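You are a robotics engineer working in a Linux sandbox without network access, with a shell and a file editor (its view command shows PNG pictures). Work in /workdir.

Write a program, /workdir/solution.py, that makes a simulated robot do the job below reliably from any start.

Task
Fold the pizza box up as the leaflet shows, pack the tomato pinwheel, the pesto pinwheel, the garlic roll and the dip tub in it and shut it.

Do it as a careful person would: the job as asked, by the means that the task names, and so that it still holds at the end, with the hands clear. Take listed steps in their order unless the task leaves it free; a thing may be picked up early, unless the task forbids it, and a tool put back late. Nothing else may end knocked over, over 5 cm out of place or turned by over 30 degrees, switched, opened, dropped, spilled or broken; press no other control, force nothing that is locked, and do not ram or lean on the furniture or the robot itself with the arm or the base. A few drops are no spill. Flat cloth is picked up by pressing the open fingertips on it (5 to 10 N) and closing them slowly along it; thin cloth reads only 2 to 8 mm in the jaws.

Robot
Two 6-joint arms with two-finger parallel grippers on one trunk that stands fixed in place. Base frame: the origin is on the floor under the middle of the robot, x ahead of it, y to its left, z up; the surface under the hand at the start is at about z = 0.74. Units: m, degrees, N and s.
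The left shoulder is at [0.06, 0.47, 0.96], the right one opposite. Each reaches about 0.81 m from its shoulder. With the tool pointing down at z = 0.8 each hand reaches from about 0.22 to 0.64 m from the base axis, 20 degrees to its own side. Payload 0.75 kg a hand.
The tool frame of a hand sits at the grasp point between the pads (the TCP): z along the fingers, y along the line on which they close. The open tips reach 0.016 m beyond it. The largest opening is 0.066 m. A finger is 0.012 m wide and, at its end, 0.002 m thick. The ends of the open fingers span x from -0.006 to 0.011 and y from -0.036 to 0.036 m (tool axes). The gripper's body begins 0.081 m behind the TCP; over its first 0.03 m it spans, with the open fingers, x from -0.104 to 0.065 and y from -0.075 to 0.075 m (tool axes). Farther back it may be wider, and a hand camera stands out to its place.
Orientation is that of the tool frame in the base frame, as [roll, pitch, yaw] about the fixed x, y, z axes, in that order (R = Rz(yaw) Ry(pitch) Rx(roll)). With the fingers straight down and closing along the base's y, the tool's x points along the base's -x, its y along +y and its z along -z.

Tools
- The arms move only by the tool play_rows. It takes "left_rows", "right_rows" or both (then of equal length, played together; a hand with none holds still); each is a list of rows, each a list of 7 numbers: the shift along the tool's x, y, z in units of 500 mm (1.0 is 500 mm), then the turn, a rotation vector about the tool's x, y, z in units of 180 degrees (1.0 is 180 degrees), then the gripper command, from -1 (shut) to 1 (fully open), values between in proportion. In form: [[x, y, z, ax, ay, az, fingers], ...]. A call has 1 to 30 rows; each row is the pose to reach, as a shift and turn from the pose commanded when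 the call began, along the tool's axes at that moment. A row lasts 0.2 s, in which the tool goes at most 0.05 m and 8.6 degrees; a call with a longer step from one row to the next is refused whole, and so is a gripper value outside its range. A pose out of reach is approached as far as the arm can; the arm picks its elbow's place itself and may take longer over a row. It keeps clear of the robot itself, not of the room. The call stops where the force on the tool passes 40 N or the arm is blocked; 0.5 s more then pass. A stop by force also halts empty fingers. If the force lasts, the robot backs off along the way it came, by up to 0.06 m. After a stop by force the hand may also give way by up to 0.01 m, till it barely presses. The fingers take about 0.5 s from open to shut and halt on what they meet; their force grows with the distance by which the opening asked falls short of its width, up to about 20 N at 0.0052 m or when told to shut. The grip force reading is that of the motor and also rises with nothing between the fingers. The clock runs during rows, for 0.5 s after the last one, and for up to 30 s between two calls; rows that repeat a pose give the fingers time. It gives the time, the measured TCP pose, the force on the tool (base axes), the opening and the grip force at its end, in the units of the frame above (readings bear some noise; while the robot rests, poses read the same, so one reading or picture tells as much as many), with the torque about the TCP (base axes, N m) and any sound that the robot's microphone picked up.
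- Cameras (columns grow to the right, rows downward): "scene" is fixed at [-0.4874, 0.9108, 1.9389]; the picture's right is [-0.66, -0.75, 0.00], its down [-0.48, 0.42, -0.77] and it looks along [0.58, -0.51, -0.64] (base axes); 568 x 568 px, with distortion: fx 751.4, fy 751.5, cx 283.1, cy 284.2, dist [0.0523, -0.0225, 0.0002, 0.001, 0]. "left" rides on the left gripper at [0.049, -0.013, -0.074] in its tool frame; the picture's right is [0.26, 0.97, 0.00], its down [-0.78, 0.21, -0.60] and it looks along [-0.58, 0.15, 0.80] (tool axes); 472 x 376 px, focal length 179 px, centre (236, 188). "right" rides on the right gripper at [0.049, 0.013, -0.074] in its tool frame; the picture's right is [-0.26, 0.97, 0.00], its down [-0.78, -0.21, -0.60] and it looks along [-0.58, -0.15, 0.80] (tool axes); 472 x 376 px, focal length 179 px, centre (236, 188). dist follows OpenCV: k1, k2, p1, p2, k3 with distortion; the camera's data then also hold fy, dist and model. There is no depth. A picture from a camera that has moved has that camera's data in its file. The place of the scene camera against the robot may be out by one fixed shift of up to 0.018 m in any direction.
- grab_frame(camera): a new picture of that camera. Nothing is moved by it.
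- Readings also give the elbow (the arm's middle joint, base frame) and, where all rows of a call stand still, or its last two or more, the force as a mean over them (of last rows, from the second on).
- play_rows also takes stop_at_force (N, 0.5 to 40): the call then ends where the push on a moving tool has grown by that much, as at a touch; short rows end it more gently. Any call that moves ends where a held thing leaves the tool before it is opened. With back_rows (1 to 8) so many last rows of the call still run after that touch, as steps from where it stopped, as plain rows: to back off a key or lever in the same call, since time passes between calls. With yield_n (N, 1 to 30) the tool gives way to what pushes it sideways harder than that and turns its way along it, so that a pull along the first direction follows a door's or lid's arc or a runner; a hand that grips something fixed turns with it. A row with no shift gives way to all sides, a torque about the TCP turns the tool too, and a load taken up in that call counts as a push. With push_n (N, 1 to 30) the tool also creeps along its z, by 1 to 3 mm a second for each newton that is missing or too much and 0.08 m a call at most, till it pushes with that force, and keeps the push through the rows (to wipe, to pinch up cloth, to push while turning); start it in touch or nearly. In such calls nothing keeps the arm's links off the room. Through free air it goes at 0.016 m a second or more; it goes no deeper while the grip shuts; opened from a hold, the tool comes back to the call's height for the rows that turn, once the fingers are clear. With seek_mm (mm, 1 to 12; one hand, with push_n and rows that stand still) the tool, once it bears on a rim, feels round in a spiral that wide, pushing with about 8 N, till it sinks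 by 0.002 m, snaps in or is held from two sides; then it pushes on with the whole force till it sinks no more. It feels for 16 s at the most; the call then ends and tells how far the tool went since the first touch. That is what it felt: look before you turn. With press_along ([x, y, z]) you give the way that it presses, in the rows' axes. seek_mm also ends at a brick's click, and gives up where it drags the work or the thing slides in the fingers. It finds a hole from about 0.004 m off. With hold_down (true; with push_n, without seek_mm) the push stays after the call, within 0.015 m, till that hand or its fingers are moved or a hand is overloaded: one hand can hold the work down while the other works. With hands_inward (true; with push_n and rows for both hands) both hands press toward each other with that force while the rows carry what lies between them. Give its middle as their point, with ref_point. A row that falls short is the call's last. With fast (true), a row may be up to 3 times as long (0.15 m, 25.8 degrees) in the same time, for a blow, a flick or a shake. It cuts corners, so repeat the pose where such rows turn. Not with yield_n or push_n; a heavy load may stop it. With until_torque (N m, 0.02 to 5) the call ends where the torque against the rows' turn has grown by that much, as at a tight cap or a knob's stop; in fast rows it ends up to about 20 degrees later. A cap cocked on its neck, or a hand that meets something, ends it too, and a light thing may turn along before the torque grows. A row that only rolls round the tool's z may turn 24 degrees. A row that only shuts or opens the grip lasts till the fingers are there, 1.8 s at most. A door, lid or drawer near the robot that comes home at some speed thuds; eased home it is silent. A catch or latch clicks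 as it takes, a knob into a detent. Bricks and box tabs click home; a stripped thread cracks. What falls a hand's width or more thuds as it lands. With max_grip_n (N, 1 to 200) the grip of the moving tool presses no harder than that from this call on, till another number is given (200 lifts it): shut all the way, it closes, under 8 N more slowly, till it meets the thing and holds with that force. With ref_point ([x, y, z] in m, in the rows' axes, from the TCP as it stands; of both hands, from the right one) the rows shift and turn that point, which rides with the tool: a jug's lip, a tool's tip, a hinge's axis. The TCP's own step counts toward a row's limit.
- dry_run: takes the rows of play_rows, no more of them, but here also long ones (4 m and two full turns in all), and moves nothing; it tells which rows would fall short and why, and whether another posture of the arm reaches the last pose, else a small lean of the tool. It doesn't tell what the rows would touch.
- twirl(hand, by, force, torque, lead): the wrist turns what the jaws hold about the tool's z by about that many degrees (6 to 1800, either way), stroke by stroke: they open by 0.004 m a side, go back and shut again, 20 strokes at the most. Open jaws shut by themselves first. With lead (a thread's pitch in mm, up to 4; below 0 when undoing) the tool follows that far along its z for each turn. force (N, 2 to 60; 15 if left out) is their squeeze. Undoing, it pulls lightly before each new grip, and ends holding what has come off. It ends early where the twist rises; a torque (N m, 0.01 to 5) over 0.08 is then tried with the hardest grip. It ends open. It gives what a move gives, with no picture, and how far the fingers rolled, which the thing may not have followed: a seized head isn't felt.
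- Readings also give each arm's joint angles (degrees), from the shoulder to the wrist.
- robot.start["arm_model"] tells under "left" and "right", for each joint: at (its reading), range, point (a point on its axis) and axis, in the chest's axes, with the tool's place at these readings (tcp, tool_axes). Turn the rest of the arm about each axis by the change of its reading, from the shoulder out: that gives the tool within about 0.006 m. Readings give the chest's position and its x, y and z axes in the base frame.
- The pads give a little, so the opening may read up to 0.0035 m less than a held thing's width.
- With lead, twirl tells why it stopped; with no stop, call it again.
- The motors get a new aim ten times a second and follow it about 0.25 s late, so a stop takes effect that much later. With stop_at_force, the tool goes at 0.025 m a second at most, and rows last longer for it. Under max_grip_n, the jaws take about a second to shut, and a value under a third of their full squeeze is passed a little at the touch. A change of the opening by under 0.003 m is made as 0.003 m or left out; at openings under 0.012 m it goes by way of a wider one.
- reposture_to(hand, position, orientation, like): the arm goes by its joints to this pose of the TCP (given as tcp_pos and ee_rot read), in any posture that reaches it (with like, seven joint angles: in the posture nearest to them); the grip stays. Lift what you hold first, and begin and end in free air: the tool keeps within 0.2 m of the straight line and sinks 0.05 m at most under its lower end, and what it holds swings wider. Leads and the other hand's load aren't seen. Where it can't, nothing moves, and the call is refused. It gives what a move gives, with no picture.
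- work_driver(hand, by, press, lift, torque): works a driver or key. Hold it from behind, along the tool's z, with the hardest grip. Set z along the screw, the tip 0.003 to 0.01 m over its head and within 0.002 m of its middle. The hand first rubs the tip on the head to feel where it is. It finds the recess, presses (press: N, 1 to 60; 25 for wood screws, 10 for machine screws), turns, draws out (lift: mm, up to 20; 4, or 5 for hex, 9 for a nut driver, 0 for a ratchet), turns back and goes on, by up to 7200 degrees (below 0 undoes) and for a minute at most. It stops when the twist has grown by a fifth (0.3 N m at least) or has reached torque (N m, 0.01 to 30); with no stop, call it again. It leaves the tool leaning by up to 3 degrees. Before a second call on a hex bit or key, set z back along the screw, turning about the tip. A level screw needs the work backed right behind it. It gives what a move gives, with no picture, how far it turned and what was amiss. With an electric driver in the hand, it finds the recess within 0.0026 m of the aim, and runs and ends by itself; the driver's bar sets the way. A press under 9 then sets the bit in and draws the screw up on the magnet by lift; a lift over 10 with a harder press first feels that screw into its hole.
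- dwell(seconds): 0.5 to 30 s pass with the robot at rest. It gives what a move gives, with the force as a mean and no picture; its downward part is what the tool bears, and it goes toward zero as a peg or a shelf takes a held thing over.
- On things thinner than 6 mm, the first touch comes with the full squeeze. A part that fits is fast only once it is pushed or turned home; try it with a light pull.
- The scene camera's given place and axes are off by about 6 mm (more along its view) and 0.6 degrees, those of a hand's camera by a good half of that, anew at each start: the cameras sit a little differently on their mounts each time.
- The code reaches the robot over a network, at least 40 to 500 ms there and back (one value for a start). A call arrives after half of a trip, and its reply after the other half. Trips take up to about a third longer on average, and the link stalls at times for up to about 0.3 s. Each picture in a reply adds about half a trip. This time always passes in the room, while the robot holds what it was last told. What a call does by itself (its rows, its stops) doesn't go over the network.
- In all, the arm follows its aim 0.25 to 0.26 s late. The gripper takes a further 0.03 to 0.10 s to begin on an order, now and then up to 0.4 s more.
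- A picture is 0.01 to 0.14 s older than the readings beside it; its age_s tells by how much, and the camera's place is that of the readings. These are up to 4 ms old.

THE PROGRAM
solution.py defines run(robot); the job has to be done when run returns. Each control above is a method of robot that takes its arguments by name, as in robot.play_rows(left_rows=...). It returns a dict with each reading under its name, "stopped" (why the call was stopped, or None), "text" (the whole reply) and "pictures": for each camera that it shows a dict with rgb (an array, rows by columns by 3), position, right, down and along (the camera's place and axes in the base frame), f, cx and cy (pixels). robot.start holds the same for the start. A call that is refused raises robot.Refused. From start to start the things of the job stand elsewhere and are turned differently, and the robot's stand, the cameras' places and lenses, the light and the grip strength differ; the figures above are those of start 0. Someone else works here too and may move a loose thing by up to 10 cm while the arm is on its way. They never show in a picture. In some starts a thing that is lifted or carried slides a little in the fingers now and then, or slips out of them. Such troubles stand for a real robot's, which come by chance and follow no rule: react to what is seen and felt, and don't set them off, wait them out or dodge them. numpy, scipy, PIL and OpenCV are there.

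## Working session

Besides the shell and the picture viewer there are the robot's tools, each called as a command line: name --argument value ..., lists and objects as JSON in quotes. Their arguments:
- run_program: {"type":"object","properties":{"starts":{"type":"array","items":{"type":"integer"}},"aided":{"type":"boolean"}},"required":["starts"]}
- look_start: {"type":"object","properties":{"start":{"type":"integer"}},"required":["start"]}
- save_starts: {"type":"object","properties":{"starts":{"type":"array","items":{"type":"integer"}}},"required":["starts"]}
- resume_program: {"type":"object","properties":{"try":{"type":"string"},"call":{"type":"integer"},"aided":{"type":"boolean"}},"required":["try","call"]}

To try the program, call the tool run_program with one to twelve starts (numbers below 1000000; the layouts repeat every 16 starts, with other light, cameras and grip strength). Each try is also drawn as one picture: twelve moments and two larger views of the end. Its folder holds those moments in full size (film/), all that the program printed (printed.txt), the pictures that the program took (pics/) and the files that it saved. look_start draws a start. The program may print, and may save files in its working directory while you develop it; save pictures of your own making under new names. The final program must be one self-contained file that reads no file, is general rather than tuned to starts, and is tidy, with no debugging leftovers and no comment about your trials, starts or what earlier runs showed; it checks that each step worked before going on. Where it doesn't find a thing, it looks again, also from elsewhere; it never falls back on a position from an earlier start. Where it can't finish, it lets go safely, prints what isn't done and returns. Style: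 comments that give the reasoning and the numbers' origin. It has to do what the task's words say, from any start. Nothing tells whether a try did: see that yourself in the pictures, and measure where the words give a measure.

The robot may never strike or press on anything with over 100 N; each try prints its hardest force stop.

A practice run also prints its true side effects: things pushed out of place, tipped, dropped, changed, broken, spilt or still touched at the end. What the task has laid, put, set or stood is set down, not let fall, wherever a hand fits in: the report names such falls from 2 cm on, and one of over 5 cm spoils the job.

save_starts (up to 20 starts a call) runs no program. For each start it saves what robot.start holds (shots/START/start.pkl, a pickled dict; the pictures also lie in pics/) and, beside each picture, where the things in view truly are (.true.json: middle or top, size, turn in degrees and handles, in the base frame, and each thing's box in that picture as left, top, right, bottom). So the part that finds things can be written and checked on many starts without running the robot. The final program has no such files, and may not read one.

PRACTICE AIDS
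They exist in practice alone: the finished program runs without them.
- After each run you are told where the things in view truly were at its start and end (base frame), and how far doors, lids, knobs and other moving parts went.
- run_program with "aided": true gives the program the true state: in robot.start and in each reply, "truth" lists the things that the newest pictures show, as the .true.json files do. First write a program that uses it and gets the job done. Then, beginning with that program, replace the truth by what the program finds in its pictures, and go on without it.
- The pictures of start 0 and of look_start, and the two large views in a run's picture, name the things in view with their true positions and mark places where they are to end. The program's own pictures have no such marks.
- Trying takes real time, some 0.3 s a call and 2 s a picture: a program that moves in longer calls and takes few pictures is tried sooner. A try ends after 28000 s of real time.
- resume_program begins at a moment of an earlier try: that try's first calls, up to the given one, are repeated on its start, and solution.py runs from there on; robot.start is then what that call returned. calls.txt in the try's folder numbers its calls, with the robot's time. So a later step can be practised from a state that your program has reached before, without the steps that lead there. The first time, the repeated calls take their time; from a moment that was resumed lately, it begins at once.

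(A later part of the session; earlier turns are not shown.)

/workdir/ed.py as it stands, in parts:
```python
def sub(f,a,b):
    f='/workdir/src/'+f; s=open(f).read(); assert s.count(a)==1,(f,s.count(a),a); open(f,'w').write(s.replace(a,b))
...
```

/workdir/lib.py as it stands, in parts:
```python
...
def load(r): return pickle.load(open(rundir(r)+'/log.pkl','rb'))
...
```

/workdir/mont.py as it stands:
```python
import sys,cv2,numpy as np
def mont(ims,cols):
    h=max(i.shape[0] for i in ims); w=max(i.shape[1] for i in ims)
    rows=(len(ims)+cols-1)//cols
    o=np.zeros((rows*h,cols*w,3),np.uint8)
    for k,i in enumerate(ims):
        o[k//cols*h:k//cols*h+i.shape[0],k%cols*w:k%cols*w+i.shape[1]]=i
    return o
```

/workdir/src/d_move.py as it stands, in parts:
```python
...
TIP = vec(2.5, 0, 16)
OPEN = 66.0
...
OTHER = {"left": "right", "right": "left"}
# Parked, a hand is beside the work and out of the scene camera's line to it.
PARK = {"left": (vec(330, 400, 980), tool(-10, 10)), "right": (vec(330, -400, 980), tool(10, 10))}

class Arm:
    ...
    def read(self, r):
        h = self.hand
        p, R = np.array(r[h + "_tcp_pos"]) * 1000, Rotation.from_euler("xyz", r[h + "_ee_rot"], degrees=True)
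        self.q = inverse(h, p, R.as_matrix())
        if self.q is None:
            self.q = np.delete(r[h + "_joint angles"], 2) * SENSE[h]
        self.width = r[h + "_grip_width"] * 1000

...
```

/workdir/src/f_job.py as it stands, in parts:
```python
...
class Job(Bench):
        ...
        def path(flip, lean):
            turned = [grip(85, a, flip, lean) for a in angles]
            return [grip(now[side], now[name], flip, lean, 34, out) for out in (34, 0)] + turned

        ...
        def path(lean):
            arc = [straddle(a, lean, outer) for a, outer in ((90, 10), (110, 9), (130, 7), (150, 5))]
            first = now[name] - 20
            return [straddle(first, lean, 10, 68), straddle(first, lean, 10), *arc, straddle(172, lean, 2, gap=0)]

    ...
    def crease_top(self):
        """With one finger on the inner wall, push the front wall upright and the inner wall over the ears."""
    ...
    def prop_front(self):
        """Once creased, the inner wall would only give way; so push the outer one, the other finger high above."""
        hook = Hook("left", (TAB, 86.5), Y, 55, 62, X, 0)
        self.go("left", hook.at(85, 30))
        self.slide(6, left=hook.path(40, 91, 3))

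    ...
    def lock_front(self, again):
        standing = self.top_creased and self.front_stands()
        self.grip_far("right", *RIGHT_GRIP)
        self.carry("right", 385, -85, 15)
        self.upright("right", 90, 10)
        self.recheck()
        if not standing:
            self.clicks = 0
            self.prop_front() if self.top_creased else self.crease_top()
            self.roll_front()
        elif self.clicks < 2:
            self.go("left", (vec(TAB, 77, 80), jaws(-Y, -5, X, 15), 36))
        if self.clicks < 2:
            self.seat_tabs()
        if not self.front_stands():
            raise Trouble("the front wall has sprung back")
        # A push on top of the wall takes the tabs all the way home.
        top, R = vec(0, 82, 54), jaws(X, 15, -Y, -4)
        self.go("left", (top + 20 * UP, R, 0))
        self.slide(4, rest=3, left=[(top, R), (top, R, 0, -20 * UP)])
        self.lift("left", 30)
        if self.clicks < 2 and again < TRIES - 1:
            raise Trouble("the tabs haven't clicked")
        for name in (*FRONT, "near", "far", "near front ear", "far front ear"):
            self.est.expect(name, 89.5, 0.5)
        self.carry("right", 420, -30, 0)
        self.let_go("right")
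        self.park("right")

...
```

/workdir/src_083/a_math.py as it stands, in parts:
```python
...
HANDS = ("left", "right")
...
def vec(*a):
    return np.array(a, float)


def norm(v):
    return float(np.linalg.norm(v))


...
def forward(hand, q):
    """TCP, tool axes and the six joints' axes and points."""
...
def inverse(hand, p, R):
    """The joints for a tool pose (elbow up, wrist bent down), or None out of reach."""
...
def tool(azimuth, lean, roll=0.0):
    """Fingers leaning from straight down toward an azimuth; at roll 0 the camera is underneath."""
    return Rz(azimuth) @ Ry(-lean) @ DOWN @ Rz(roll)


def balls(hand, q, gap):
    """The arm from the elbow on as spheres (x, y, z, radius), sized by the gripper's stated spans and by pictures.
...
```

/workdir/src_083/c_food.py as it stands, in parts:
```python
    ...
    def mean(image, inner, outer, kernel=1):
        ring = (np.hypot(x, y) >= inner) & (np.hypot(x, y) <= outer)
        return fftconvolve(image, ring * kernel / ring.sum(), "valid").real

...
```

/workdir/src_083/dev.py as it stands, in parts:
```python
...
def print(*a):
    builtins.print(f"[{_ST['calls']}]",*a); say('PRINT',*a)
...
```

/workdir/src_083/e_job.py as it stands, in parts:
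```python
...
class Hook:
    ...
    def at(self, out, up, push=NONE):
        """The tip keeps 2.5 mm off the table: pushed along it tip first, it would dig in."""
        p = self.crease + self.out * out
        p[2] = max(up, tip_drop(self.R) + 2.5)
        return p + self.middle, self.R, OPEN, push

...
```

```bash
cd /workdir && sed -n 330,640p src/f_job.py
```

```text
        self.let_go("left")
        self.survey(*({"back": a} for a in (9, 0, 3, 6, 12, 15)))
        if self.angle("back") < 5.5:
            raise Trouble("the lid lies on the table")

    def lid_flap(self, again, name, hand, end, place):
        """Hook a flap of the floating lid, pin the lid down and bend the flap over to `end`."""
        s = {"far wing": 1, "near wing": -1, "flap": 0}[name]
        # The wings have to find their way in by themselves; the flap is pushed in later.
        least = kept(end) - (12 if s else 28)
        if again and self.measure(name, self.angle(name)) > least + 5:
            return
        if self.angle("back") < 4.5:
            self.float_lid(again)
        if norm(self.est.box()[1][:2] - place[:2]) > 25 or abs(wrap(self.yaw() - place[2])) > 5:
            self.park("right")
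            self.grip_front()
            self.carry("left", *place)
            self.let_go("left")
        # As the pin presses it down, the lid slides off the finger's ramp by some 4 mm.
        spare = 9 + 2 * again
        if s:
            along = AWAY[hand]
            y, leans = -220 - 5 * along[1], (-15, 0, 15, 30, 40, 50)
            hooks = [Hook(hand, (s * 77.3, y), s * X, 40.7, 30, along, lean, spare) for lean in leans]
            # In line with the hook, or the lid would turn about the pin.
            spots = [(-s * x, y + along[1] * dy) for x in (-5, 10) for dy in (25, 40)]
        else:
            hooks = [Hook(hand, (0, -299), -Y, 41.3, 30, X, lean, spare) for lean in (-30, -15, 0, 15, 30)]
            spots = [(0, -170), (0, -190), (0, -210)]
        hook = hooks[self.stance(hand, [[h.at(56, 55), h.at(48, 0)] + h.path(30, end, 0, 4) for h in hooks])]
        self.go(hand, hook.at(56, 70))
        self.recheck()
        self.get_under(hook, 10)
        self.pin(OTHER[hand], spots, hook.path(20, end))
        self.crease(hook, name, end, 4.5)
        self.est.expect("back", 8, 3)
        self.park(hand)
        self.confirm(name, kept(end), least)

    # ---- packing

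    def slot(self, name):
        B, c = self.est.box()
        return c + B @ vec(*FOOD[name][2], CARD)

    def see_food(self, cam, name, around, span, refuted=()):
        """Where the middle of a food's underside is: in the box, on the lid, on the board or on the table."""
        taken = [*refuted, *(self.slot(other) for other in self.packed if other != name)]
        place = spot_food(cam, name, around, span, taken)
        if place is None:
            return None
        B, c = self.est.box()
        x, y, _ = B.T @ (place - c)
        if abs(x) < 80 and -300 < y < 84:
            place[2] = TABLE + CARD + max(0, -86.5 - y) * sin(self.angle("back"))
        else:
            u = cam.project(place + [35 * vec(cos(a), sin(a), 0) for a in range(0, 360, 10)])
            wood, grey = cam.sample(cam.warm, u, 0) > 0.4, cam.sample(cam.card, u, 0) < -0.5
            place[2] = BOARD if wood.sum() > grey.sum() else TABLE
        return spot_food(cam, name, place, 16, taken)

    def seek_food(self, name, refuted):
        """Look from above, leaving out the places where a closer look has shown that it is not."""
        for x, y in LOOKOUTS:
            away = vec(x, y, 0) - SHOULDER["left"]
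            self.travel("left", vec(x, y, TABLE + 185), tool(atan2(away[1], away[0]), 4), OPEN)
            cam = self.look("left")
            place = self.see_food(cam, name, vec(x + 20, y, BOARD), 200, refuted)
            if place is not None:
                return place, cam
        raise Trouble(f"the {name} is not to be seen")

    def food_grip(self, name, place, cam):
        """Tool axes for taking and for setting down: as upright as reach allows, the fingers clear of the rest."""
        arm, away, best = self.arm["left"], place - SHOULDER["left"], None
        others = [spot_food(cam, other, place, 90, [place]) for other in FOOD if other != name]
        others = np.array([(*p + 12 * UP, FOOD_RADIUS) for p in others if p is not None] + [(0, 0, 0, 0)])
        self.shape = {k: v for k, v in self.est.panels().items() if k not in ("base", "back", "lid")}
        for lean, swerve in product(range(0, 37, 6), (0, 22, -22, 45, -45, 68, -68, 90)):
            R, Q = tool(atan2(away[1], away[0]) + swerve, lean), self.est.box()[0] @ tool(FOOD[name][3], lean)
            poses = (place + 7 * UP, R), (place + 75 * UP, R), (self.slot(name) + 75 * UP, Q)
            if all(arm.reaches(*pose) and arm.joints_for(*pose)[2] > 46 for pose in poses):
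                fingers = balls("left", arm.joints_for(*poses[0]), OPEN)[:10]
                clear = min(4, apart(fingers, others), self.distances(fingers)["box"] + 6)
                score = clear - lean / 10 - abs(swerve) / 50
                if best is None or score > best[0]:
                    best = score, R, Q
        if best is None:
            raise Trouble(f"the {name} is out of reach")
        return best[1:]

    def pack(self, again, name):
        arm, refuted = self.arm["left"], []
        if again or not self.packed:
            self.park("right")
            self.park("left")
        self.survey()
        place, cam = self.seek_food(name, refuted)
        # It may be moved while the hand is on its way, so the hand goes down only once a look from close by agrees.
        for _ in range(6):
            if name in self.packed and norm(place - self.slot(name)) < 10:
                return
            R, Q = self.food_grip(name, place, cam)
            low = UP * (5 + tip_drop(R))
            self.travel("left", place + low + 55 * UP, R, OPEN, rest=1)
            cam = self.look("left")
            aimed_at, place = place, self.see_food(cam, name, place, 120)
            if place is None:
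                refuted.append(aimed_at)
                place, cam = self.seek_food(name, refuted)
            elif norm(place - aimed_at) < 12:
                break
        else:
            raise Trouble(f"the {name} doesn't keep still")
        self.packed.discard(name)
        self.move(step=8, left=[(place + low + 40 * UP, R), (place + low, R)], rest=1)
        # Dough keeps a dent from 7 N on.
        self.play({"left": [(arm.goal, 0)] * 4}, max_grip_n=4)
        holding = lambda: abs(arm.width - FOOD[name][1]) < 11
        if not holding():
            raise Trouble(f"the fingers have missed the {name}")
        # Over the 54 mm front wall, with a margin for sag and for sliding in the fingers.
        over = lambda p: vec(*p[:2], TABLE + 70) + low
        to = self.slot(name)
        try:
            self.move(step=14, left=[(over(place), R), (over(to), Q)])
            self.move(step=7, left=[(to + low, Q)], rest=1)
        except Trouble:
            # Empty jaws take a second to shut. Whatever still keeps them open is put back, not let fall.
            self.took(self.robot.dwell(seconds=1.5))
            if holding():
                self.move(step=8, left=[(over(arm.pose()[0]), R), (over(place), R), (place + low, R)])
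            raise
        self.packed.add(name)
        self.play({"left": [(arm.goal, min(OPEN, max(arm.width, FOOD[name][1]) + 9))] * 2})
        self.move(step=10, left=[(to + low - Q[:, 2] * 40, Q), (over(to), Q, OPEN)], options={"max_grip_n": 200})
        if spot_food(self.look("left"), name, to, 12) is None:
            raise Trouble(f"the {name} is not in its place")

    # ---- shutting

    def on_lid(self, back, lid, reach, force):
        """The right's open fingertips side by side on the lid's outside, `reach` from its hinge."""
        R, t = fold({"back": back, "lid": lid})["lid"]
        A = jaws(X, 0, Y, 45)
        return R @ vec(0, -136.6 - reach, -5 * abs(R[:, 2] @ A[:, 0])) + t, A, 50, R[:, 2] * force

    def astride(self, lid, push):
        """One fingertip 7 mm from the hinge, where the back bears it, and one farther up the lid.

        The first keeps the light box from sliding, and the hand's tilt alone sets the lid's angle."""
        R, t = fold({"back": 90, "lid": lid})["lid"]
        return R @ vec(0, -136.6 - 7 - OPEN / 2, 0) + t, jaws(Y, 90 - lid, X, 0), OPEN, push

    def on_flap(self, lid, flap, reach, force):
        """The left's open fingertips side by side on the flap's outside, `reach` from its crease."""
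        R, t = fold({"back": 89, "lid": lid + 1, "flap": flap})["flap"]
        A = jaws(X, 0, -Y, 50)
        return R @ vec(0, -299 - reach, 0) + t + 5 * A[:, 0], A, 50, R[:, 2] * force

    def square_ears(self):
        """A back ear that a finger has brushed stays out, and the back would jam under it. So push both in."""
        R = jaws(X, 0, Y, 25)
        self.go("right", (vec(0, -118, 80), R, OPEN))
        self.recheck()
        self.slide(8, rest=1, right=[(vec(0, -116, 28), R), (vec(0, -95, 28), R), (vec(0, -76, 28), R, OPEN, 3 * Y)])
        self.slide(10, right=[(vec(0, -100, 30), R, OPEN, NONE), (vec(0, -112, 90), R)])

    def raise_lid(self):
        """Stand the back up, then bring the lid over till its wings are inside; the left holds the box."""
        self.grip_far("left", 45, 45)
        self.carry("left", 395, -35, 5)
        self.upright("left", 89, 4)
        back, lid = self.angle("back"), self.angle("lid")
        if lid > 30:
            # Pushed anywhere but at its hinge, a lid that is creased already would jam its wings on the ears.
            self.let_go("left")
            fence = self.on_flap(0, 0, 0, 0)[1]
            self.go("left", (vec(0, 115, 45), fence, 50))
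            self.slide(8, left=[(vec(0, 90, 28), fence, 50, -Y)])
            p, R, gap, _ = self.on_lid(back, lid, 12, 0)
            self.go("right", (p - 25 * Y, R, gap))
            self.slide(5, right=[self.on_lid(a, lid, 12, 3) for a in np.linspace(back, 91, 5)])
            return self.slide(8, right=[self.astride(lid + 4, vec(0, 2, -3))])
        if back < 25:
            self.square_ears()
            R = self.on_lid(0, 0, 0, 0)[1]
            self.go("right", (vec(0, -325, 60), R, 50))
            self.recheck()
            self.slide(8, right=[(vec(0, y, tip_drop(R) + 2.5), R) for y in (-315, -290)])
            path = [self.on_lid(a, min(a - 5, 10), 148, 0.6) for a in np.linspace(max(10, back), 60, 6)]
        else:
            self.go("right", self.on_lid(back - 18, lid, 135, 0))
            path = [self.on_lid(back, lid, 135, 0.6)]
        path += [self.on_lid(a, max(lid, 10), reach, 0.8) for a, reach in ((70, 135), (80, 118), (91, 100))]
        self.slide(12, right=path)
        self.est.shaken(3, 2)
        self.see_lid(90, 10)
        if self.angle("back") < 70:
            raise Trouble("the back doesn't rise")
        # Farther down than 43 degrees, the flap would meet the left hand.
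        self.slide(8, right=[self.on_lid(91, max(lid, a), 100, 1.2) for a in (25, 42)])
        self.slide(8, right=[self.astride(43, vec(0, 2, -3))])
        p, R = self.here("left")
        self.slide(8, left=[(p, R, 0, NONE), (p, R, 16), (p - R[:, 2] * 60, R), (p - R[:, 2] * 60 + 50 * Y, R)])
        self.held = None

    def see_lid(self, *expected):
        """How far back and lid are folded together: 180 when shut."""
        states = expected, (88, 91), (85, 80), (88, 68), (52, 52), (52, 25), (30, 5), (8, 0), (12, 60), (12, 110)
        self.survey(*({"back": back, "lid": lid} for back, lid in states))
        return self.angle("back") + self.angle("lid")

    def tuck(self):
        """At a lid angle of 66 the flap's edge is 20 mm over the front wall; from 98 degrees on it clears that wall."""
        hold = vec(0, 2, -6)
        self.slide(6, right=[self.astride(a, hold) for a in (58, 66)])
        self.est.expect("back", 90, 1)
        self.est.expect("lid", 66, 3)
        self.est.shaken(3, 2)
        first = min(self.angle("flap"), 70) - 18
        p, R = self.on_flap(66, first, 34, 0)[:2]
        self.go("left", (p + vec(0, 25, 10), R, 50))
        self.recheck()
        if self.angle("lid") < 55:
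            raise Trouble("the lid doesn't come down")
        self.slide(5, left=[self.on_flap(66, a, 33, f) for a, f in ((first, 0), (80, 1), (95, 2), (114, 3))])
        # Both hands go down together; the left's tips slide up the flap to stay over the front wall.
        for lid, flap, reach in ((72, 114, 30), (77, 112, 23), (80, 108, 15)):
            self.slide(3, left=[self.on_flap(lid, flap, reach, 3)], right=[self.astride(lid, hold)])
        self.slide(8, left=[(vec(0, 125, 85), R, 50, NONE)])
        self.slide(4, rest=3, right=[self.astride(91.5, hold)])
        self.slide(6, rest=3, right=[self.astride(66, hold)])
        self.est.expect("flap", 88, 1)
        if self.see_lid(88, 91) < 174:
            self.est.expect("flap", 50, 10)
            return False
        return True

    def shut(self, again):
        """The flap is pushed in past the front wall. It then springs against that wall, which keeps the lid shut."""
        if again:
            if self.see_lid(self.angle("back"), self.angle("lid")) > 174:
                return
            self.measure("flap", self.angle("flap"))
        if self.angle("back") + self.angle("lid") < 130:
            self.raise_lid()
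        else:
            self.go("right", self.astride(self.angle("lid") - 10, NONE))
        if not any(self.tuck() for _ in range(3)):
            raise Trouble("the flap doesn't go in")
        self.lift("right")
        self.robot.dwell(seconds=3)
        self.est.shaken(4, 2)
        if self.see_lid(88, 91) < 174:
            self.est.expect("flap", 55, 10)
            raise Trouble("the lid has sprung open")

    # ---- all of it

    def steps(self):
        yield "finding the blank", self.find_blank
        yield "the far side", self.far_side
        yield "the near side", self.near_side
        for end, step in (("back", self.back_ear), ("front", self.front_ear)):
            for side in ("near", "far"):
                yield f"the {side} {end} ear", partial(step, side=side)
        yield "raising the front wall", self.raise_front
        yield "locking the front wall", self.lock_front
        yield "floating the lid", self.float_lid
        # The wings have to rest square to pass inside the sides, so they are creased flat.
        # The flap is bent less, as its spring is needed.
        for name, hand, end, place in (("near wing", "left", 172, (438, 55, -3)),
                                       ("far wing", "right", 172, (425, 55, -12)),
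                                       ("flap", "right", 125, (425, 55, -12))):
            yield "the " + name, partial(self.lid_flap, name=name, hand=hand, end=end, place=place)
        for name in FOOD:
            yield "packing the " + name, partial(self.pack, name=name)
        yield "shutting the lid", self.shut

    def attempt(self, title, step):
        """Do a step; after trouble, take the hands out and begin it again."""
        for again in range(TRIES):
            try:
                if again:
                    self.held = None
                    self.withdraw()
                    self.est.shaken(5, 3)
                step(again)
                return True
            except (Trouble, self.robot.Refused) as why:
                print(f"{title}: {why}")
        return False


def run(robot):
    job = Job(robot)
    left = list(job.steps())
    while left and job.attempt(*left[0]):
        left.pop(0)
    with suppress(Trouble, robot.Refused):
        job.withdraw()
    print("Not done: " + ", ".join(title for title, _ in left) if left else "The box is folded, packed and shut.")
```

```bash
cd /workdir && cat t26.py lib.py ed.py sm.sh lg.sh ha.sh hack_abort.py lint.py; ls /tmp/camp.pkl; ls runs | tail -30
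```

```text
from lib import *
rows=[]
for f in glob.glob('shots/*/pics/000_scene.json')+glob.glob('runs/0[6-9]*/pics/000_scene.json'):
    j=json.load(open(f)); j=j.get('camera',j) if 'position' not in j else j
    s=int(re.search(r'(?:shots/|start)(\d+)',f)[1]); rows.append((s%16,s,tuple(np.round(np.array(j['position'])*1000)),tuple(np.round(j['along'],2)),round(j['f'])))
rows=sorted(set((a,b,c,d,e) for a,b,c,d,e in rows))
seen=set(); P=[]
for r in rows:
    if r[1] in seen: continue
    seen.add(r[1]); P.append(r[2])
    if r[0] in (0,9): print(r[0],r[1],[int(v) for v in r[2]],[float(v) for v in r[3]],r[4])
P=np.array(P); print(len(P),P.min(0),P.max(0),P.mean(0),P.std(0))
pickle.dump(P,open('/tmp/camp.pkl','wb'))
import glob,pickle,sys,json
_g=glob
for _f in sorted(_g.glob('/workdir/src/[a-y]_*.py')): exec(compile(open(_f).read(),_f,'exec'))
from mont import mont
np.set_printoptions(precision=1, suppress=True, linewidth=220)
def rundir(r): return sorted(_g.glob(f'/workdir/runs/{r}*'))[0]
def load(r): return pickle.load(open(rundir(r)+'/log.pkl','rb'))
def camof(e):
    (name,p),=e['pictures'].items(); p=dict(p); p['rgb']=cv2.imdecode(e['jpg'],1)
    est=Estimate(); est.x=e['x'].copy(); est.C=e['C'].copy()
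    return est,est.place(Camera(name,p,e['arm'][name][3] if name in HANDS else None))
SHORT={'right side':'near','left side':'far','right front ear':'near front ear','left front ear':'far front ear','right back ear':'near back ear','left back ear':'far back ear','front wall':'front','wall top':'top','inner wall':'inner','back wall':'back','lid':'lid','lid flap':'flap','right lid wing':'near wing','left lid wing':'far wing'}
def surveys(r,OWN=True):
    """groups of consecutive pictures: (call, est before, cams, truth dict)"""
    L=load(r); T={}; out=[]; grp=[]
    for e in L+[{}]:
        if 'jpg' not in e and grp:
            est=camof(grp[0])[0]; cams=[]
            for g in grp:
                c=est.place(camof(g)[1]); cams.append(c)
                for h in HANDS:
                    if h==c.name:
                        if OWN: a=Arm.__new__(Arm); a.hand,a.est,a.q=h,est,g['arm'][h][3]; c.hide_fingers(*a.pose(),g[h+'_grip_width']*1000 if h+'_grip_width' in g else g['arm'][h][4])
                    else: c.hide_arm(balls(h,g['arm'][h][3],g[h+'_grip_width']*1000 if h+'_grip_width' in g else 66))
            out.append((grp[0]['call'],est,cams,dict(T))); grp=[]
        for t in e.get('truth',[]) or []:
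            n=t['name'].replace('pizza box ',''); T[SHORT.get(n,n)]=t
        if 'jpg' in e: grp.append(e)
    return out
def perr(e,T):
    b=T['pizza box']; return e.x[BOX_AT:BOX_AT+4][[0,1,3]]-np.r_[np.array(b['centre'][:2])*1000,wrap(b['yaw']+180)]
def sub(f,a,b):
    f='/workdir/src/'+f; s=open(f).read(); assert s.count(a)==1,(f,s.count(a),a); open(f,'w').write(s.replace(a,b))
def cut(f,a,b,new):
    "replace from the start of a up to (not including) b"
    f='/workdir/src/'+f; s=open(f).read(); assert s.count(a)==1,(f,s.count(a),a); i=s.index(a); j=s.index(b,i+1); open(f,'w').write(s[:i]+new+s[j:])
#!/bin/bash
# summary of a run: troubles, stops and the last state
for d in runs/$1*; do echo "== $d $(grep -c . $d/calls.txt) calls"; grep -E 'PRINT|Error|passed its limit|out of reach' $d/log.txt | grep -v '!!' | cut -c1-130; grep '== done' $d/log.txt | tail -1 | cut -c1-200; done
#!/bin/bash
# lg.sh run from to [width]
awk -F'[][]' -v a=$2 -v b=$3 '$2>=a && $2<=b' runs/$1*/log.txt | grep -v -E '^\[[0-9]+\] (park|lift|settle|anchor|withdraw|find_blank)[^=]*(=[^=]*=[^=]*)?$' | sed -e 's/ the commanded pose.*//' -e 's/ [0-9.]*s$//' -e 's/tomat=[^ ]* //; s/pesto=[^ ]* //; s/garli=[^ ]* //; s/dipt=[^ ]* //' | cut -c1-${4:-150}
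#!/bin/bash
# ha.sh RUN ABORTS
python3 build.py "stop=locking" $1 "raising the front"; echo "ABORT='$2'" >> solution.py; cat hack_abort.py >> solution.py

_J2=Job
class Job(_J2):
    ab=list(ABORT)
    def roll_front(s):
        if s.ab and s.ab[0]=='a': s.ab.pop(0); raise Trouble('abort a')
        super().roll_front()
        if s.ab and s.ab[0]=='c': s.ab.pop(0); raise Trouble('abort c')
import ast,collections,re
s=open('solution.py').read(); t=ast.parse(s)
words=collections.Counter(re.findall(r'[A-Za-z_]\w*',re.sub(r'""".*?"""|#[^\n]*','',s,flags=re.S)))
for n in ast.walk(t):
    names=[]
    if isinstance(n,(ast.FunctionDef,ast.ClassDef)): names=[n.name]
    elif isinstance(n,(ast.Import,ast.ImportFrom)): names=[a.asname or a.name for a in n.names]
    elif isinstance(n,ast.Name) and isinstance(n.ctx,ast.Store) and n.id.isupper(): names=[n.id]
    elif isinstance(n,ast.Attribute) and isinstance(n.ctx,ast.Store): names=[n.attr]
    for m in names:
        if words[m]<2 and not m.startswith('__') and m!='run': print('unused',m)
    if isinstance(n,ast.FunctionDef):
        st={x.id for x in ast.walk(n) if isinstance(x,ast.Name) and isinstance(x.ctx,ast.Store)}|{a.arg for a in n.args.args}
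        ld={x.id for x in ast.walk(n) if isinstance(x,ast.Name) and isinstance(x.ctx,ast.Load)}
        u=st-ld-{'_','self'}
        if u: print('unused local',n.name,u)
print('long',[i+1 for i,l in enumerate(s.split('\n')) if len(l)>120]); print('blank',[s[:m.start()].count('\n') for m in re.finditer(r'\n{4,}',s)]); print(s.count('\n'),'lines')
/tmp/camp.pkl
078_start1100
078_start1101
078_start1102
078_start1103
078_start1104
078_start1105
078_start1106
078_start1107
080_start1103
080_start2004
081_start1103
082_start1103
083_start1200
083_start1201
083_start1202
083_start1203
083_start1204
083_start1205
083_start1206
083_start1207
083_start1208
083_start1209
083_start1210
083_start1211
084_start1210
085_start1210
086_start1210
087_start1105
088_start1210
089_start1209
```

```bash
cd /workdir && cat > t27.py <<'E'
from lib import *
P=pickle.load(open('/tmp/camp.pkl','rb'))
G=np.array([(x,y,760.) for x in range(300,621,40) for y in range(-300,181,40)])
def allballs(hand,q):
    b=balls(hand,q,OPEN); at=forward(hand,q)[3]
    up=[np.r_[at[1]+(at[2]-at[1])*k,40] for k in (0,.2,.4,.6,.8)]
    return np.r_[b,up]
def hidden(c,b):
    d=G-c; L=np.linalg.norm(d,axis=1); d=d/L[:,None]
    t=((b[:,:3]-c)@d.T).clip(0,L)
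    near=np.linalg.norm(c+t[...,None]*d-b[:,None,:3],axis=2)<b[:,3:]*1.15
    return near.any(0).mean()
def q_of(hand,x,y,z,az,lean):
    s=1 if hand=='left' else -1
    R=tool(az*s,lean); return inverse(hand,vec(x,y*s,z)-R@TIP,R)
C={'now':(330,400,980,-10,10),'out':(300,620,980,30,10),'out2':(230,700,960,55,10),'low':(330,470,870,0,10),'fwd':(480,470,900,0,20),'outlow':(330,640,860,30,10)}
for hand in HANDS:
    H=np.array([[hidden(c,allballs(hand,q_of(hand,*v))) for v in C.values()] for c in P])
    print(hand,list(C)); 
    for k,v in C.items(): print('  ',k,q_of(hand,*v))
    print(' mean',H.mean(0)*100,' max',H.max(0)*100,'best max',H.min(1).max()*100)
    for i in np.argsort(-H[:,0])[:12]: print('   ',P[i],H[i]*100)
E
python3 t27.py
```

```text
left ['now', 'out', 'out2', 'low', 'fwd', 'outlow']
   now [-15.2 -20.2 123.6   1.   66.7  -5.5]
   out [ 32.3 -19.4 122.9  -0.4  66.5   2.4]
   out2 [ 53.3 -17.8 125.4   0.3  62.3  -1.8]
   low [  0.  -11.7 139.3   0.   42.4   0. ]
   fwd [  0.    5.6 114.3   0.   40.2   0. ]
   outlow [ 32.5  -1.6 130.6  -0.7  41.    2.9]
 mean [13.7  7.4  4.4  6.7 10.8  4.1]  max [76.9 61.5 51.3 43.6 76.9 35. ] best max 28.205128205128204
    [ 214.  708. 1402.] [76.9  6.8  0.  13.7 59.8  0. ]
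    [  50.  956. 1555.] [68.4 61.5 16.2 43.6 64.1 32.5]
    [ 245.  671. 1430.] [62.4  0.   0.   2.6 29.1  0. ]
    [ 106. 1016. 1576.] [59.  45.3  7.7 35.  59.8 15.4]
    [ -70. 1270. 1777.] [58.1 50.4 23.9 43.6 57.3 35. ]
    [-122. 1676. 2136.] [51.3 29.9 12.  26.5 46.2 22.2]
    [  19. 1378. 1772.] [48.7 47.9 18.8 40.2 53.8 28.2]
    [  80. 1277. 1864.] [47.9 17.9  1.7 18.8 38.5  5.1]
    [ 308.  838. 1360.] [46.2  5.1  0.  17.9 76.9  0.9]
    [-123. 1179. 1920.] [45.3 22.2  6.8 22.2 43.6 17.9]
    [ -61. 1750. 2102.] [44.4 32.5 12.  29.9 47.  18.8]
    [-269. 1072. 1889.] [42.7 34.2 26.5 34.2 41.  29.9]
right ['now', 'out', 'out2', 'low', 'fwd', 'outlow']
   now [ 15.2 -20.2 123.6  -1.   66.7   5.5]
   out [-32.3 -19.4 122.9   0.4  66.5  -2.4]
   out2 [-53.3 -17.8 125.4  -0.3  62.3   1.8]
   low [  0.  -11.7 139.3   0.   42.4   0. ]
   fwd [  0.    5.6 114.3   0.   40.2   0. ]
   outlow [-32.5  -1.6 130.6   0.7  41.   -2.9]
 mean [5.9 0.  0.  0.2 1.  0. ]  max [52.1  0.   0.9  8.5 33.3  3.4] best max 0.0
    [  76. -560. 1465.] [52.1  0.   0.   8.5 33.3  3.4]
    [  82. -551. 1506.] [40.2  0.   0.   3.4 17.1  0. ]
    [ 150. -551. 1505.] [39.3  0.   0.   1.7 10.3  0. ]
    [ 149. -518. 1534.] [28.2  0.   0.   0.   0.   0. ]
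    [  56. -522. 1517.] [27.4  0.   0.   0.   7.7  0. ]
    [ 224. -557. 1555.] [25.6  0.   0.   0.   2.6  0. ]
    [ 120. -516. 1557.] [23.9  0.   0.   0.   0.   0. ]
    [ 286. -560. 1545.] [22.2  0.   0.   0.   4.3  0. ]
    [  78. -504. 1543.] [22.2  0.   0.   0.   1.7  0. ]
    [ 154. -516. 1567.] [21.4  0.   0.   0.   0.   0. ]
    [ 175. -529. 1589.] [21.4  0.   0.   0.   0.   0. ]
    [ 242. -538. 1575.] [20.5  0.   0.   0.   0.   0. ]
```

View /workdir/runs/083_start1209/film.png

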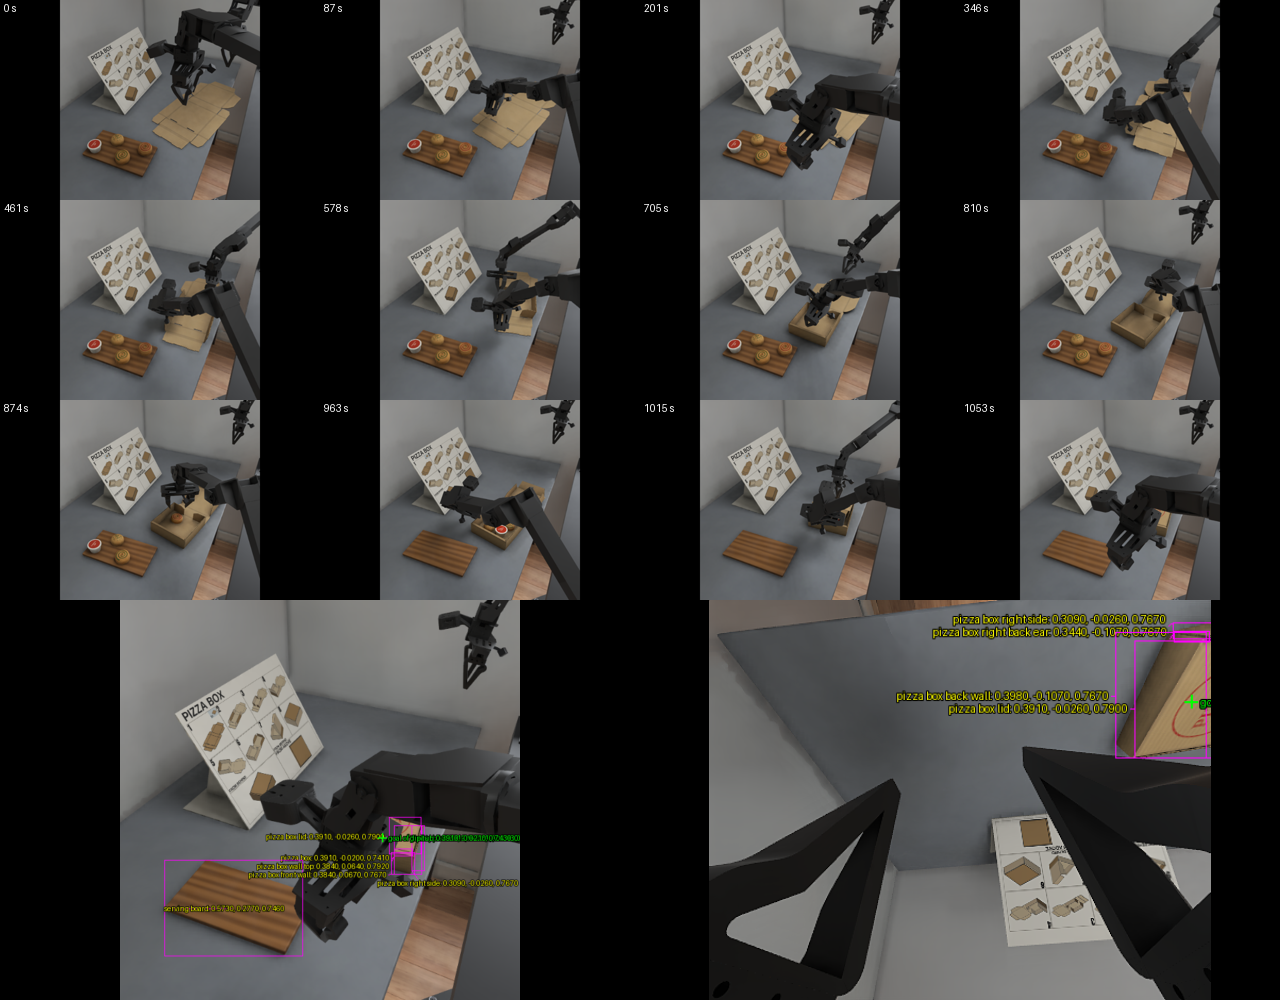

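```bash
cd /workdir && cat > t28.py <<'E'
exec(open('t27.py').read().split("C={")[0])
def seen(hand,q):
    p,R=forward(hand,q)[:2]; s=1 if hand=='left' else -1
    c=p+R@vec(49,-13*s,-74); A=R@np.array([[.26*s,.97,0],[-.78,.21*s,-.6],[-.58,.15*s,.8]]).T
    Q=(G-c)@A; u=Q[:,:2]/np.maximum(Q[:,2:],1)*179
    ok=(abs(u[:,0])<226)&(abs(u[:,1])<178)&(Q[:,2]>0)
    return ok.mean()
out=[]
for v in [(330,400,980,-10,10)]+list(product((270,300,330,380),(400,440,480),(870,900,940),(-10,-30,-50),(0,10,25))):
    r=[]
    for hand in HANDS:
        q=q_of(hand,*v); b=allballs(hand,q); H=np.array([hidden(c,b) for c in P])
        r+=[H.mean()*100,H.max()*100,seen(hand,q)*100]
    out.append((v,vec(*r),q,abs(b[:,1]).max()))
print(out[0])
for o in sorted(out,key=lambda o:o[1][0]+o[1][3]+0.2*o[1][1]-0.1*o[1][2])[:14]: print(o)
for o in out:
    if o[0][:3] in((330,440,900),(330,480,900)): print(o)
E
python3 t28.py
```

```text
((330, 400, 980, -10, 10), array([13.7, 76.9, 42.7,  5.9, 52.1, 65.8]), array([ 15.2, -20.2, 123.6,  -1. ,  66.7,   5.5]), np.float64(482.53144208899437))
((270, 440, 870, -50, 25), array([  4. ,  43.6, 100. ,   0.1,   2.6, 100. ]), array([-14. , -25.3, 154.7,  33. ,  44.1, -86.7]), np.float64(508.90107372588494))
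((270, 400, 870, -30, 25), array([ 3.3, 38.5, 87.2,  0.6,  6. , 94.9]), array([ 10.9, -31. , 158.2,  16.1,  30. , -31.4]), np.float64(489.55201439976764))
((270, 400, 870, -50, 25), array([  3.9,  41.9, 100. ,   0.7,   7.7, 100. ]), array([  0.7, -26.5, 155.4,  31.1,  38.4, -71.8]), np.float64(471.0025071055964))
((270, 480, 870, -50, 25), array([  3.7,  47. , 100. ,   0. ,   0. , 100. ]), array([-27.1, -22. , 152.3,  33.2,  48.9, -99. ]), np.float64(548.9010737258849))
((270, 400, 900, -30, 25), array([ 4. , 36.8, 89.7,  1. , 10.3, 96.6]), array([ 10.9, -36.3, 154.2,  12.7,  39. , -27.4]), np.float64(494.455550631895))
((300, 480, 870, -50, 25), array([  4.2,  46.2, 100. ,   0. ,   0. , 100. ]), array([-23.1, -16.2, 147.5,  34. ,  46.3, -96.5]), np.float64(548.9010737258851))
((330, 480, 870, -50, 25), array([  4.9,  42.7, 100. ,   0. ,   0. , 100. ]), array([-20.1, -10.8, 142.4,  34.3,  44.8, -94.1]), np.float64(548.9010737258849))
((270, 480, 870, -50, 10), array([  4.7,  47.9, 100. ,   0. ,   0.9, 100. ]), array([-11.1, -20.6, 147.2,  11.6,  49.1, -68.4]), np.float64(528.3434675824728))
((300, 440, 870, -50, 25), array([  4.6,  47.9, 100. ,   0.1,   2.6, 100. ]), array([-11.8, -18.7, 149.7,  33.9,  41.8, -86. ]), np.float64(508.90107372588494))
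((270, 400, 940, -30, 25), array([ 5.4, 33.3, 92.3,  1.5, 15.4, 98.3]), array([ 10.9, -40.8, 148.1,  10.5,  49.3, -24.3]), np.float64(498.46695588516496))
((270, 480, 900, -50, 25), array([  4.8,  47.9, 100. ,   0. ,   0. , 100. ]), array([-27.1, -27.1, 148.8,  29.7,  56.2, -93.4]), np.float64(548.9010737258849))
((330, 440, 870, -50, 25), array([  5.5,  44.4, 100. ,   0.1,   1.7, 100. ]), array([-10.1, -12.7, 144.3,  34.3,  40.6, -85. ]), np.float64(508.9010737258849))
((300, 480, 900, -50, 25), array([  5. ,  47.9, 100. ,   0. ,   0. , 100. ]), array([-23.1, -21. , 144.3,  30.4,  53.1, -90.9]), np.float64(548.901073725885))
((270, 400, 900, -50, 25), array([  5. ,  44.4, 100. ,   1. ,  10.3, 100. ]), array([  0.7, -31.7, 151.7,  26.3,  46.2, -65.4]), np.float64(471.33184130098306))
((330, 440, 900, -10, 0), array([11.1, 70.1, 18.8,  1.4, 26.5, 41.9]), array([  6.4,  -8.6, 128.5,   0. ,  60. ,  -3.6]), np.float64(494.71511372451636))
((330, 440, 900, -10, 10), array([ 9. , 59.8, 21.4,  0.9, 18.8, 44.4]), array([  5.8, -15.3, 135.8,   1. ,  49.5,  -4.8]), np.float64(497.94815377748046))
((330, 440, 900, -10, 25), array([ 5.9, 48.7, 23.9,  0.3,  8.5, 44.4]), array([  4.6, -24.5, 147. ,   4.3,  32.7,  -8.5]), np.float64(502.60818476662706))
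((330, 440, 900, -30, 0), array([11.2, 71.8, 53.8,  1.8, 26.5, 74.4]), array([  6.6,  -8.6, 128.6,   0. ,  60. , -23.4]), np.float64(487.2474226119286))
((330, 440, 900, -30, 10), array([ 9.2, 57.3, 64.1,  0.8, 18.8, 80.3]), array([  3. , -14.7, 135.2,   5.9,  50.7, -30.4]), np.float64(496.55659042584404))
((330, 440, 900, -30, 25), array([ 6.2, 46.2, 72.6,  0.2,  5.1, 84.6]), array([ -4.3, -22.1, 145.2,  22.7,  38.1, -50. ]), np.float64(509.9746148812602))
((330, 440, 900, -50, 0), array([11.1, 68.4, 95.7,  2.3, 27.4, 99.1]), array([  6.7,  -8.7, 128.6,   0. ,  60. , -43.3]), np.float64(474.08099503464877))
((330, 440, 900, -50, 10), array([  9.1,  58.1, 100. ,   1.1,  17.9, 100. ]), array([  0.7, -13.2, 133.8,   9.5,  53.2, -54.5]), np.float64(488.3434675824728))
((330, 440, 900, -50, 25), array([  6.6,  47. , 100. ,   0.3,   7.7, 100. ]), array([-10.1, -17.3, 141.3,  30. ,  47.1, -79.1]), np.float64(508.9010737258849))
((330, 480, 900, -10, 0), array([ 9.6, 64.1, 12. ,  0.3, 15.4, 34.2]), array([ -2. ,  -8.8, 128.8,   0. ,  60. , -12. ]), np.float64(534.7151137245163))
((330, 480, 900, -10, 10), array([ 7.8, 51.3, 15.4,  0.2,  9.4, 36.8]), array([ -3.9, -15.4, 135.9,   3.1,  49.8, -15.7]), np.float64(537.9481537774805))
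((330, 480, 900, -10, 25), array([ 5.2, 48.7, 17.9,  0. ,  1.7, 37.6]), array([ -7.9, -24.2, 146.8,  13.4,  34.2, -27.5]), np.float64(542.6081847666271))
((330, 480, 900, -30, 0), array([ 9.8, 66.7, 46.2,  0.3, 16.2, 68.4]), array([ -1.8,  -8.9, 128.9,   0. ,  60. , -31.8]), np.float64(527.2474226119285))
((330, 480, 900, -30, 10), array([ 7.9, 54.7, 58.1,  0.1,  5.1, 75.2]), array([ -6.5, -14.4, 135. ,   7.6,  51.6, -40.8]), np.float64(536.5565904258441))
((330, 480, 900, -30, 25), array([ 5.6, 48.7, 68.4,  0. ,  0. , 81.2]), array([-15.8, -20.6, 144. ,  27. ,  41.8, -63.7]), np.float64(549.9746148812602))
((330, 480, 900, -50, 0), array([ 9.6, 64.1, 94. ,  0.5, 17.1, 98.3]), array([ -1.7,  -9. , 129. ,   0. ,  60. , -51.7]), np.float64(514.0809950346488))
((330, 480, 900, -50, 10), array([  7.8,  53.8, 100. ,   0.1,   8.5, 100. ]), array([ -8.5, -12.7, 133.3,  10.5,  54.5, -64.2]), np.float64(528.3434675824727))
((330, 480, 900, -50, 25), array([  5.7,  47.9, 100. ,   0. ,   0. , 100. ]), array([-20.1, -15.2, 139.4,  30.7,  51.1, -88.7]), np.float64(548.9010737258849))
```

```bash
cd /workdir && cp -r src src_089 && cat > /tmp/e1.py <<'E'
import sys; sys.path.insert(0,'/workdir')
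from ed import *
sub('d_move.py','''# Parked, a hand is beside the work and out of the scene camera's line to it.
PARK = {"left": (vec(330, 400, 980), tool(-10, 10)), "right": (vec(330, -400, 980), tool(10, 10))}''',
'''# Parked, an arm is folded up beside the work, where it hides little from the scene camera and its own looks on.
PARK = {"left": (vec(290, 410, 920), tool(-40, 22)), "right": (vec(290, -410, 920), tool(40, 22))}''')
sub('f_job.py','''            self.prop_front() if self.top_creased else self.crease_top()
''','''            if self.top_creased:
                self.prop_front()
            else:
                self.crease_top()
''')
E
python3 /tmp/e1.py; cat > t29.py <<'E'
exec(open('t28.py').read().split("out=[]")[0])
v=(290,410,920,-40,22)
for hand in HANDS:
    q=q_of(hand,*v); b=allballs(hand,q); H=np.array([hidden(c,b) for c in P]); print(q,H.mean(),H.max(),seen(hand,q),b[:,:3].min(0),b[:,:3].max(0))
for f in glob.glob('shots/*/pics/000_scene.json')+glob.glob('runs/0[6-9]*/pics/000_scene.json'):
    j=json.load(open(f)); j=j.get('camera',j) if 'position' not in j else j
    c=np.array(j['position'])*1000
    h=hidden(c,allballs('left',q_of('left',*v)))
    if h>.2: print(f,c,h)
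E
python3 t29.py; python3 build.py; cat hack_drop.py hack_move.py; for d in runs/078*; do grep '== done' $d/log.txt | sed 's/^\[\([0-9]*\)\].*/\1/' | tr '\n' ' '; echo; done
```

```text
[ -3.2 -30.6 145.8 -17.5  48.2  46.6] 0.06678592725104353 0.4700854700854701 1.0 [-41.2 384.2 923.7] [ 316.4  477.2 1248.6]
[  3.2 -30.6 145.8  17.5  48.2 -46.6] 0.013814351023653349 0.1623931623931624 1.0 [ -41.2 -477.2  923.7] [ 316.4 -384.2 1248.6]
shots/3/pics/000_scene.json [ -61.  1750.  2102.1] 0.2564102564102564
shots/8/pics/000_scene.json [-122.9 1178.9 1920.2] 0.20512820512820512
shots/2000/pics/000_scene.json [-660.6 1322.1 2199.1] 0.29914529914529914
shots/2004/pics/000_scene.json [ -70.5 1269.8 1777.2] 0.38461538461538464
shots/2008/pics/000_scene.json [-121.9 1675.9 2135.9] 0.2564102564102564
shots/10/pics/000_scene.json [-962.6 1110.2 2117.2] 0.20512820512820512
runs/078_start1107/pics/000_scene.json [ 105.6 1016.2 1576. ] 0.3076923076923077
runs/078_start1101/pics/000_scene.json [-156.2  496.2 1312.3] 0.2222222222222222
runs/083_start1205/pics/000_scene.json [-475.8  971.2 1819.5] 0.39316239316239315
runs/078_start1105/pics/000_scene.json [  18.6 1377.9 1772.2] 0.358974358974359
runs/080_start2004/pics/000_scene.json [ -70.5 1269.8 1777.2] 0.38461538461538464
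runs/083_start1202/pics/000_scene.json [-753.7 1317.7 2084.3] 0.4700854700854701
runs/063_start57/pics/000_scene.json [-333.   694.8 1615.2] 0.21367521367521367
runs/083_start1211/pics/000_scene.json [  50.   955.7 1554.6] 0.36752136752136755
runs/068_start1003/pics/000_scene.json [-269.4 1072.5 1888.8] 0.24786324786324787

DROPS=%s
TRIES=6
_J2=Job
class Job(_J2):
    def pack(s,again,name):
        todo=DROPS.get(name[:3],[]); done=vars(s).setdefault('dropped',{}); k=done.get(name,0)
        s.drop=(name,todo[k]) if k<len(todo) else None
        super().pack(again,name)
    def move(s,step=35.0,rest=0,options=None,**paths):
        if step==14 and getattr(s,'drop',None):
            name,k=s.drop; s.drop=None; s.dropped[name]=s.dropped.get(name,0)+1
            t=s.track('left',paths['left'],step); k=min(k,len(t)-1); say('DROP',name,k,'of',len(t))
            t=t[:k]+[(q,OPEN) for q,*_ in t[k:k+3]]+[(t[min(k+2,len(t)-1)][0],0)]*3
            s.play({'left':t}); s.robot.dwell(seconds=1); s.look('scene'); s.look('left')
            T=_ST['truth'][name]; say('LANDED',T['centre'],'tilt',T['tilt'],'seen at',T['call'])
            raise Trouble('dropped')
        super().move(step,rest,options,**paths)

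_J2=Job
_rng=np.random.default_rng(1)
class Job(_J2):
    def attempt(s,title,step):
        if not s.held and 'finding' not in title:
            a=_rng.uniform(0,360); d=_rng.uniform(50,95); y=_rng.uniform(-20,20)
            s.est.x[BOX_AT:BOX_AT+2]+=d*cos(a),d*sin(a); s.est.x[BOX_AT+3]+=y; say('PRINT perturbed',title,d*cos(a),d*sin(a),y)
        return super().attempt(title,step)
47 91 120 139 153 168 176 192 217 236 257 284 301 317 331 345 359 404 
47 80 109 128 142 157 165 181 206 225 245 272 291 307 321 335 349 394 
47 91 120 139 153 168 176 192 220 239 260 289 305 321 335 349 363 408 

47 92 121 140 154 169 177 193 221 240 261 290 307 323 337 351 365 410 
47 91 120 139 153 168 176 192 217 236 257 286 304 320 334 348 366 411 
47 80 110 129 143 158 166 182 
47 92 121 140 154 169 177 193 221 240 261 290 307 323 337 351 366 411 
```

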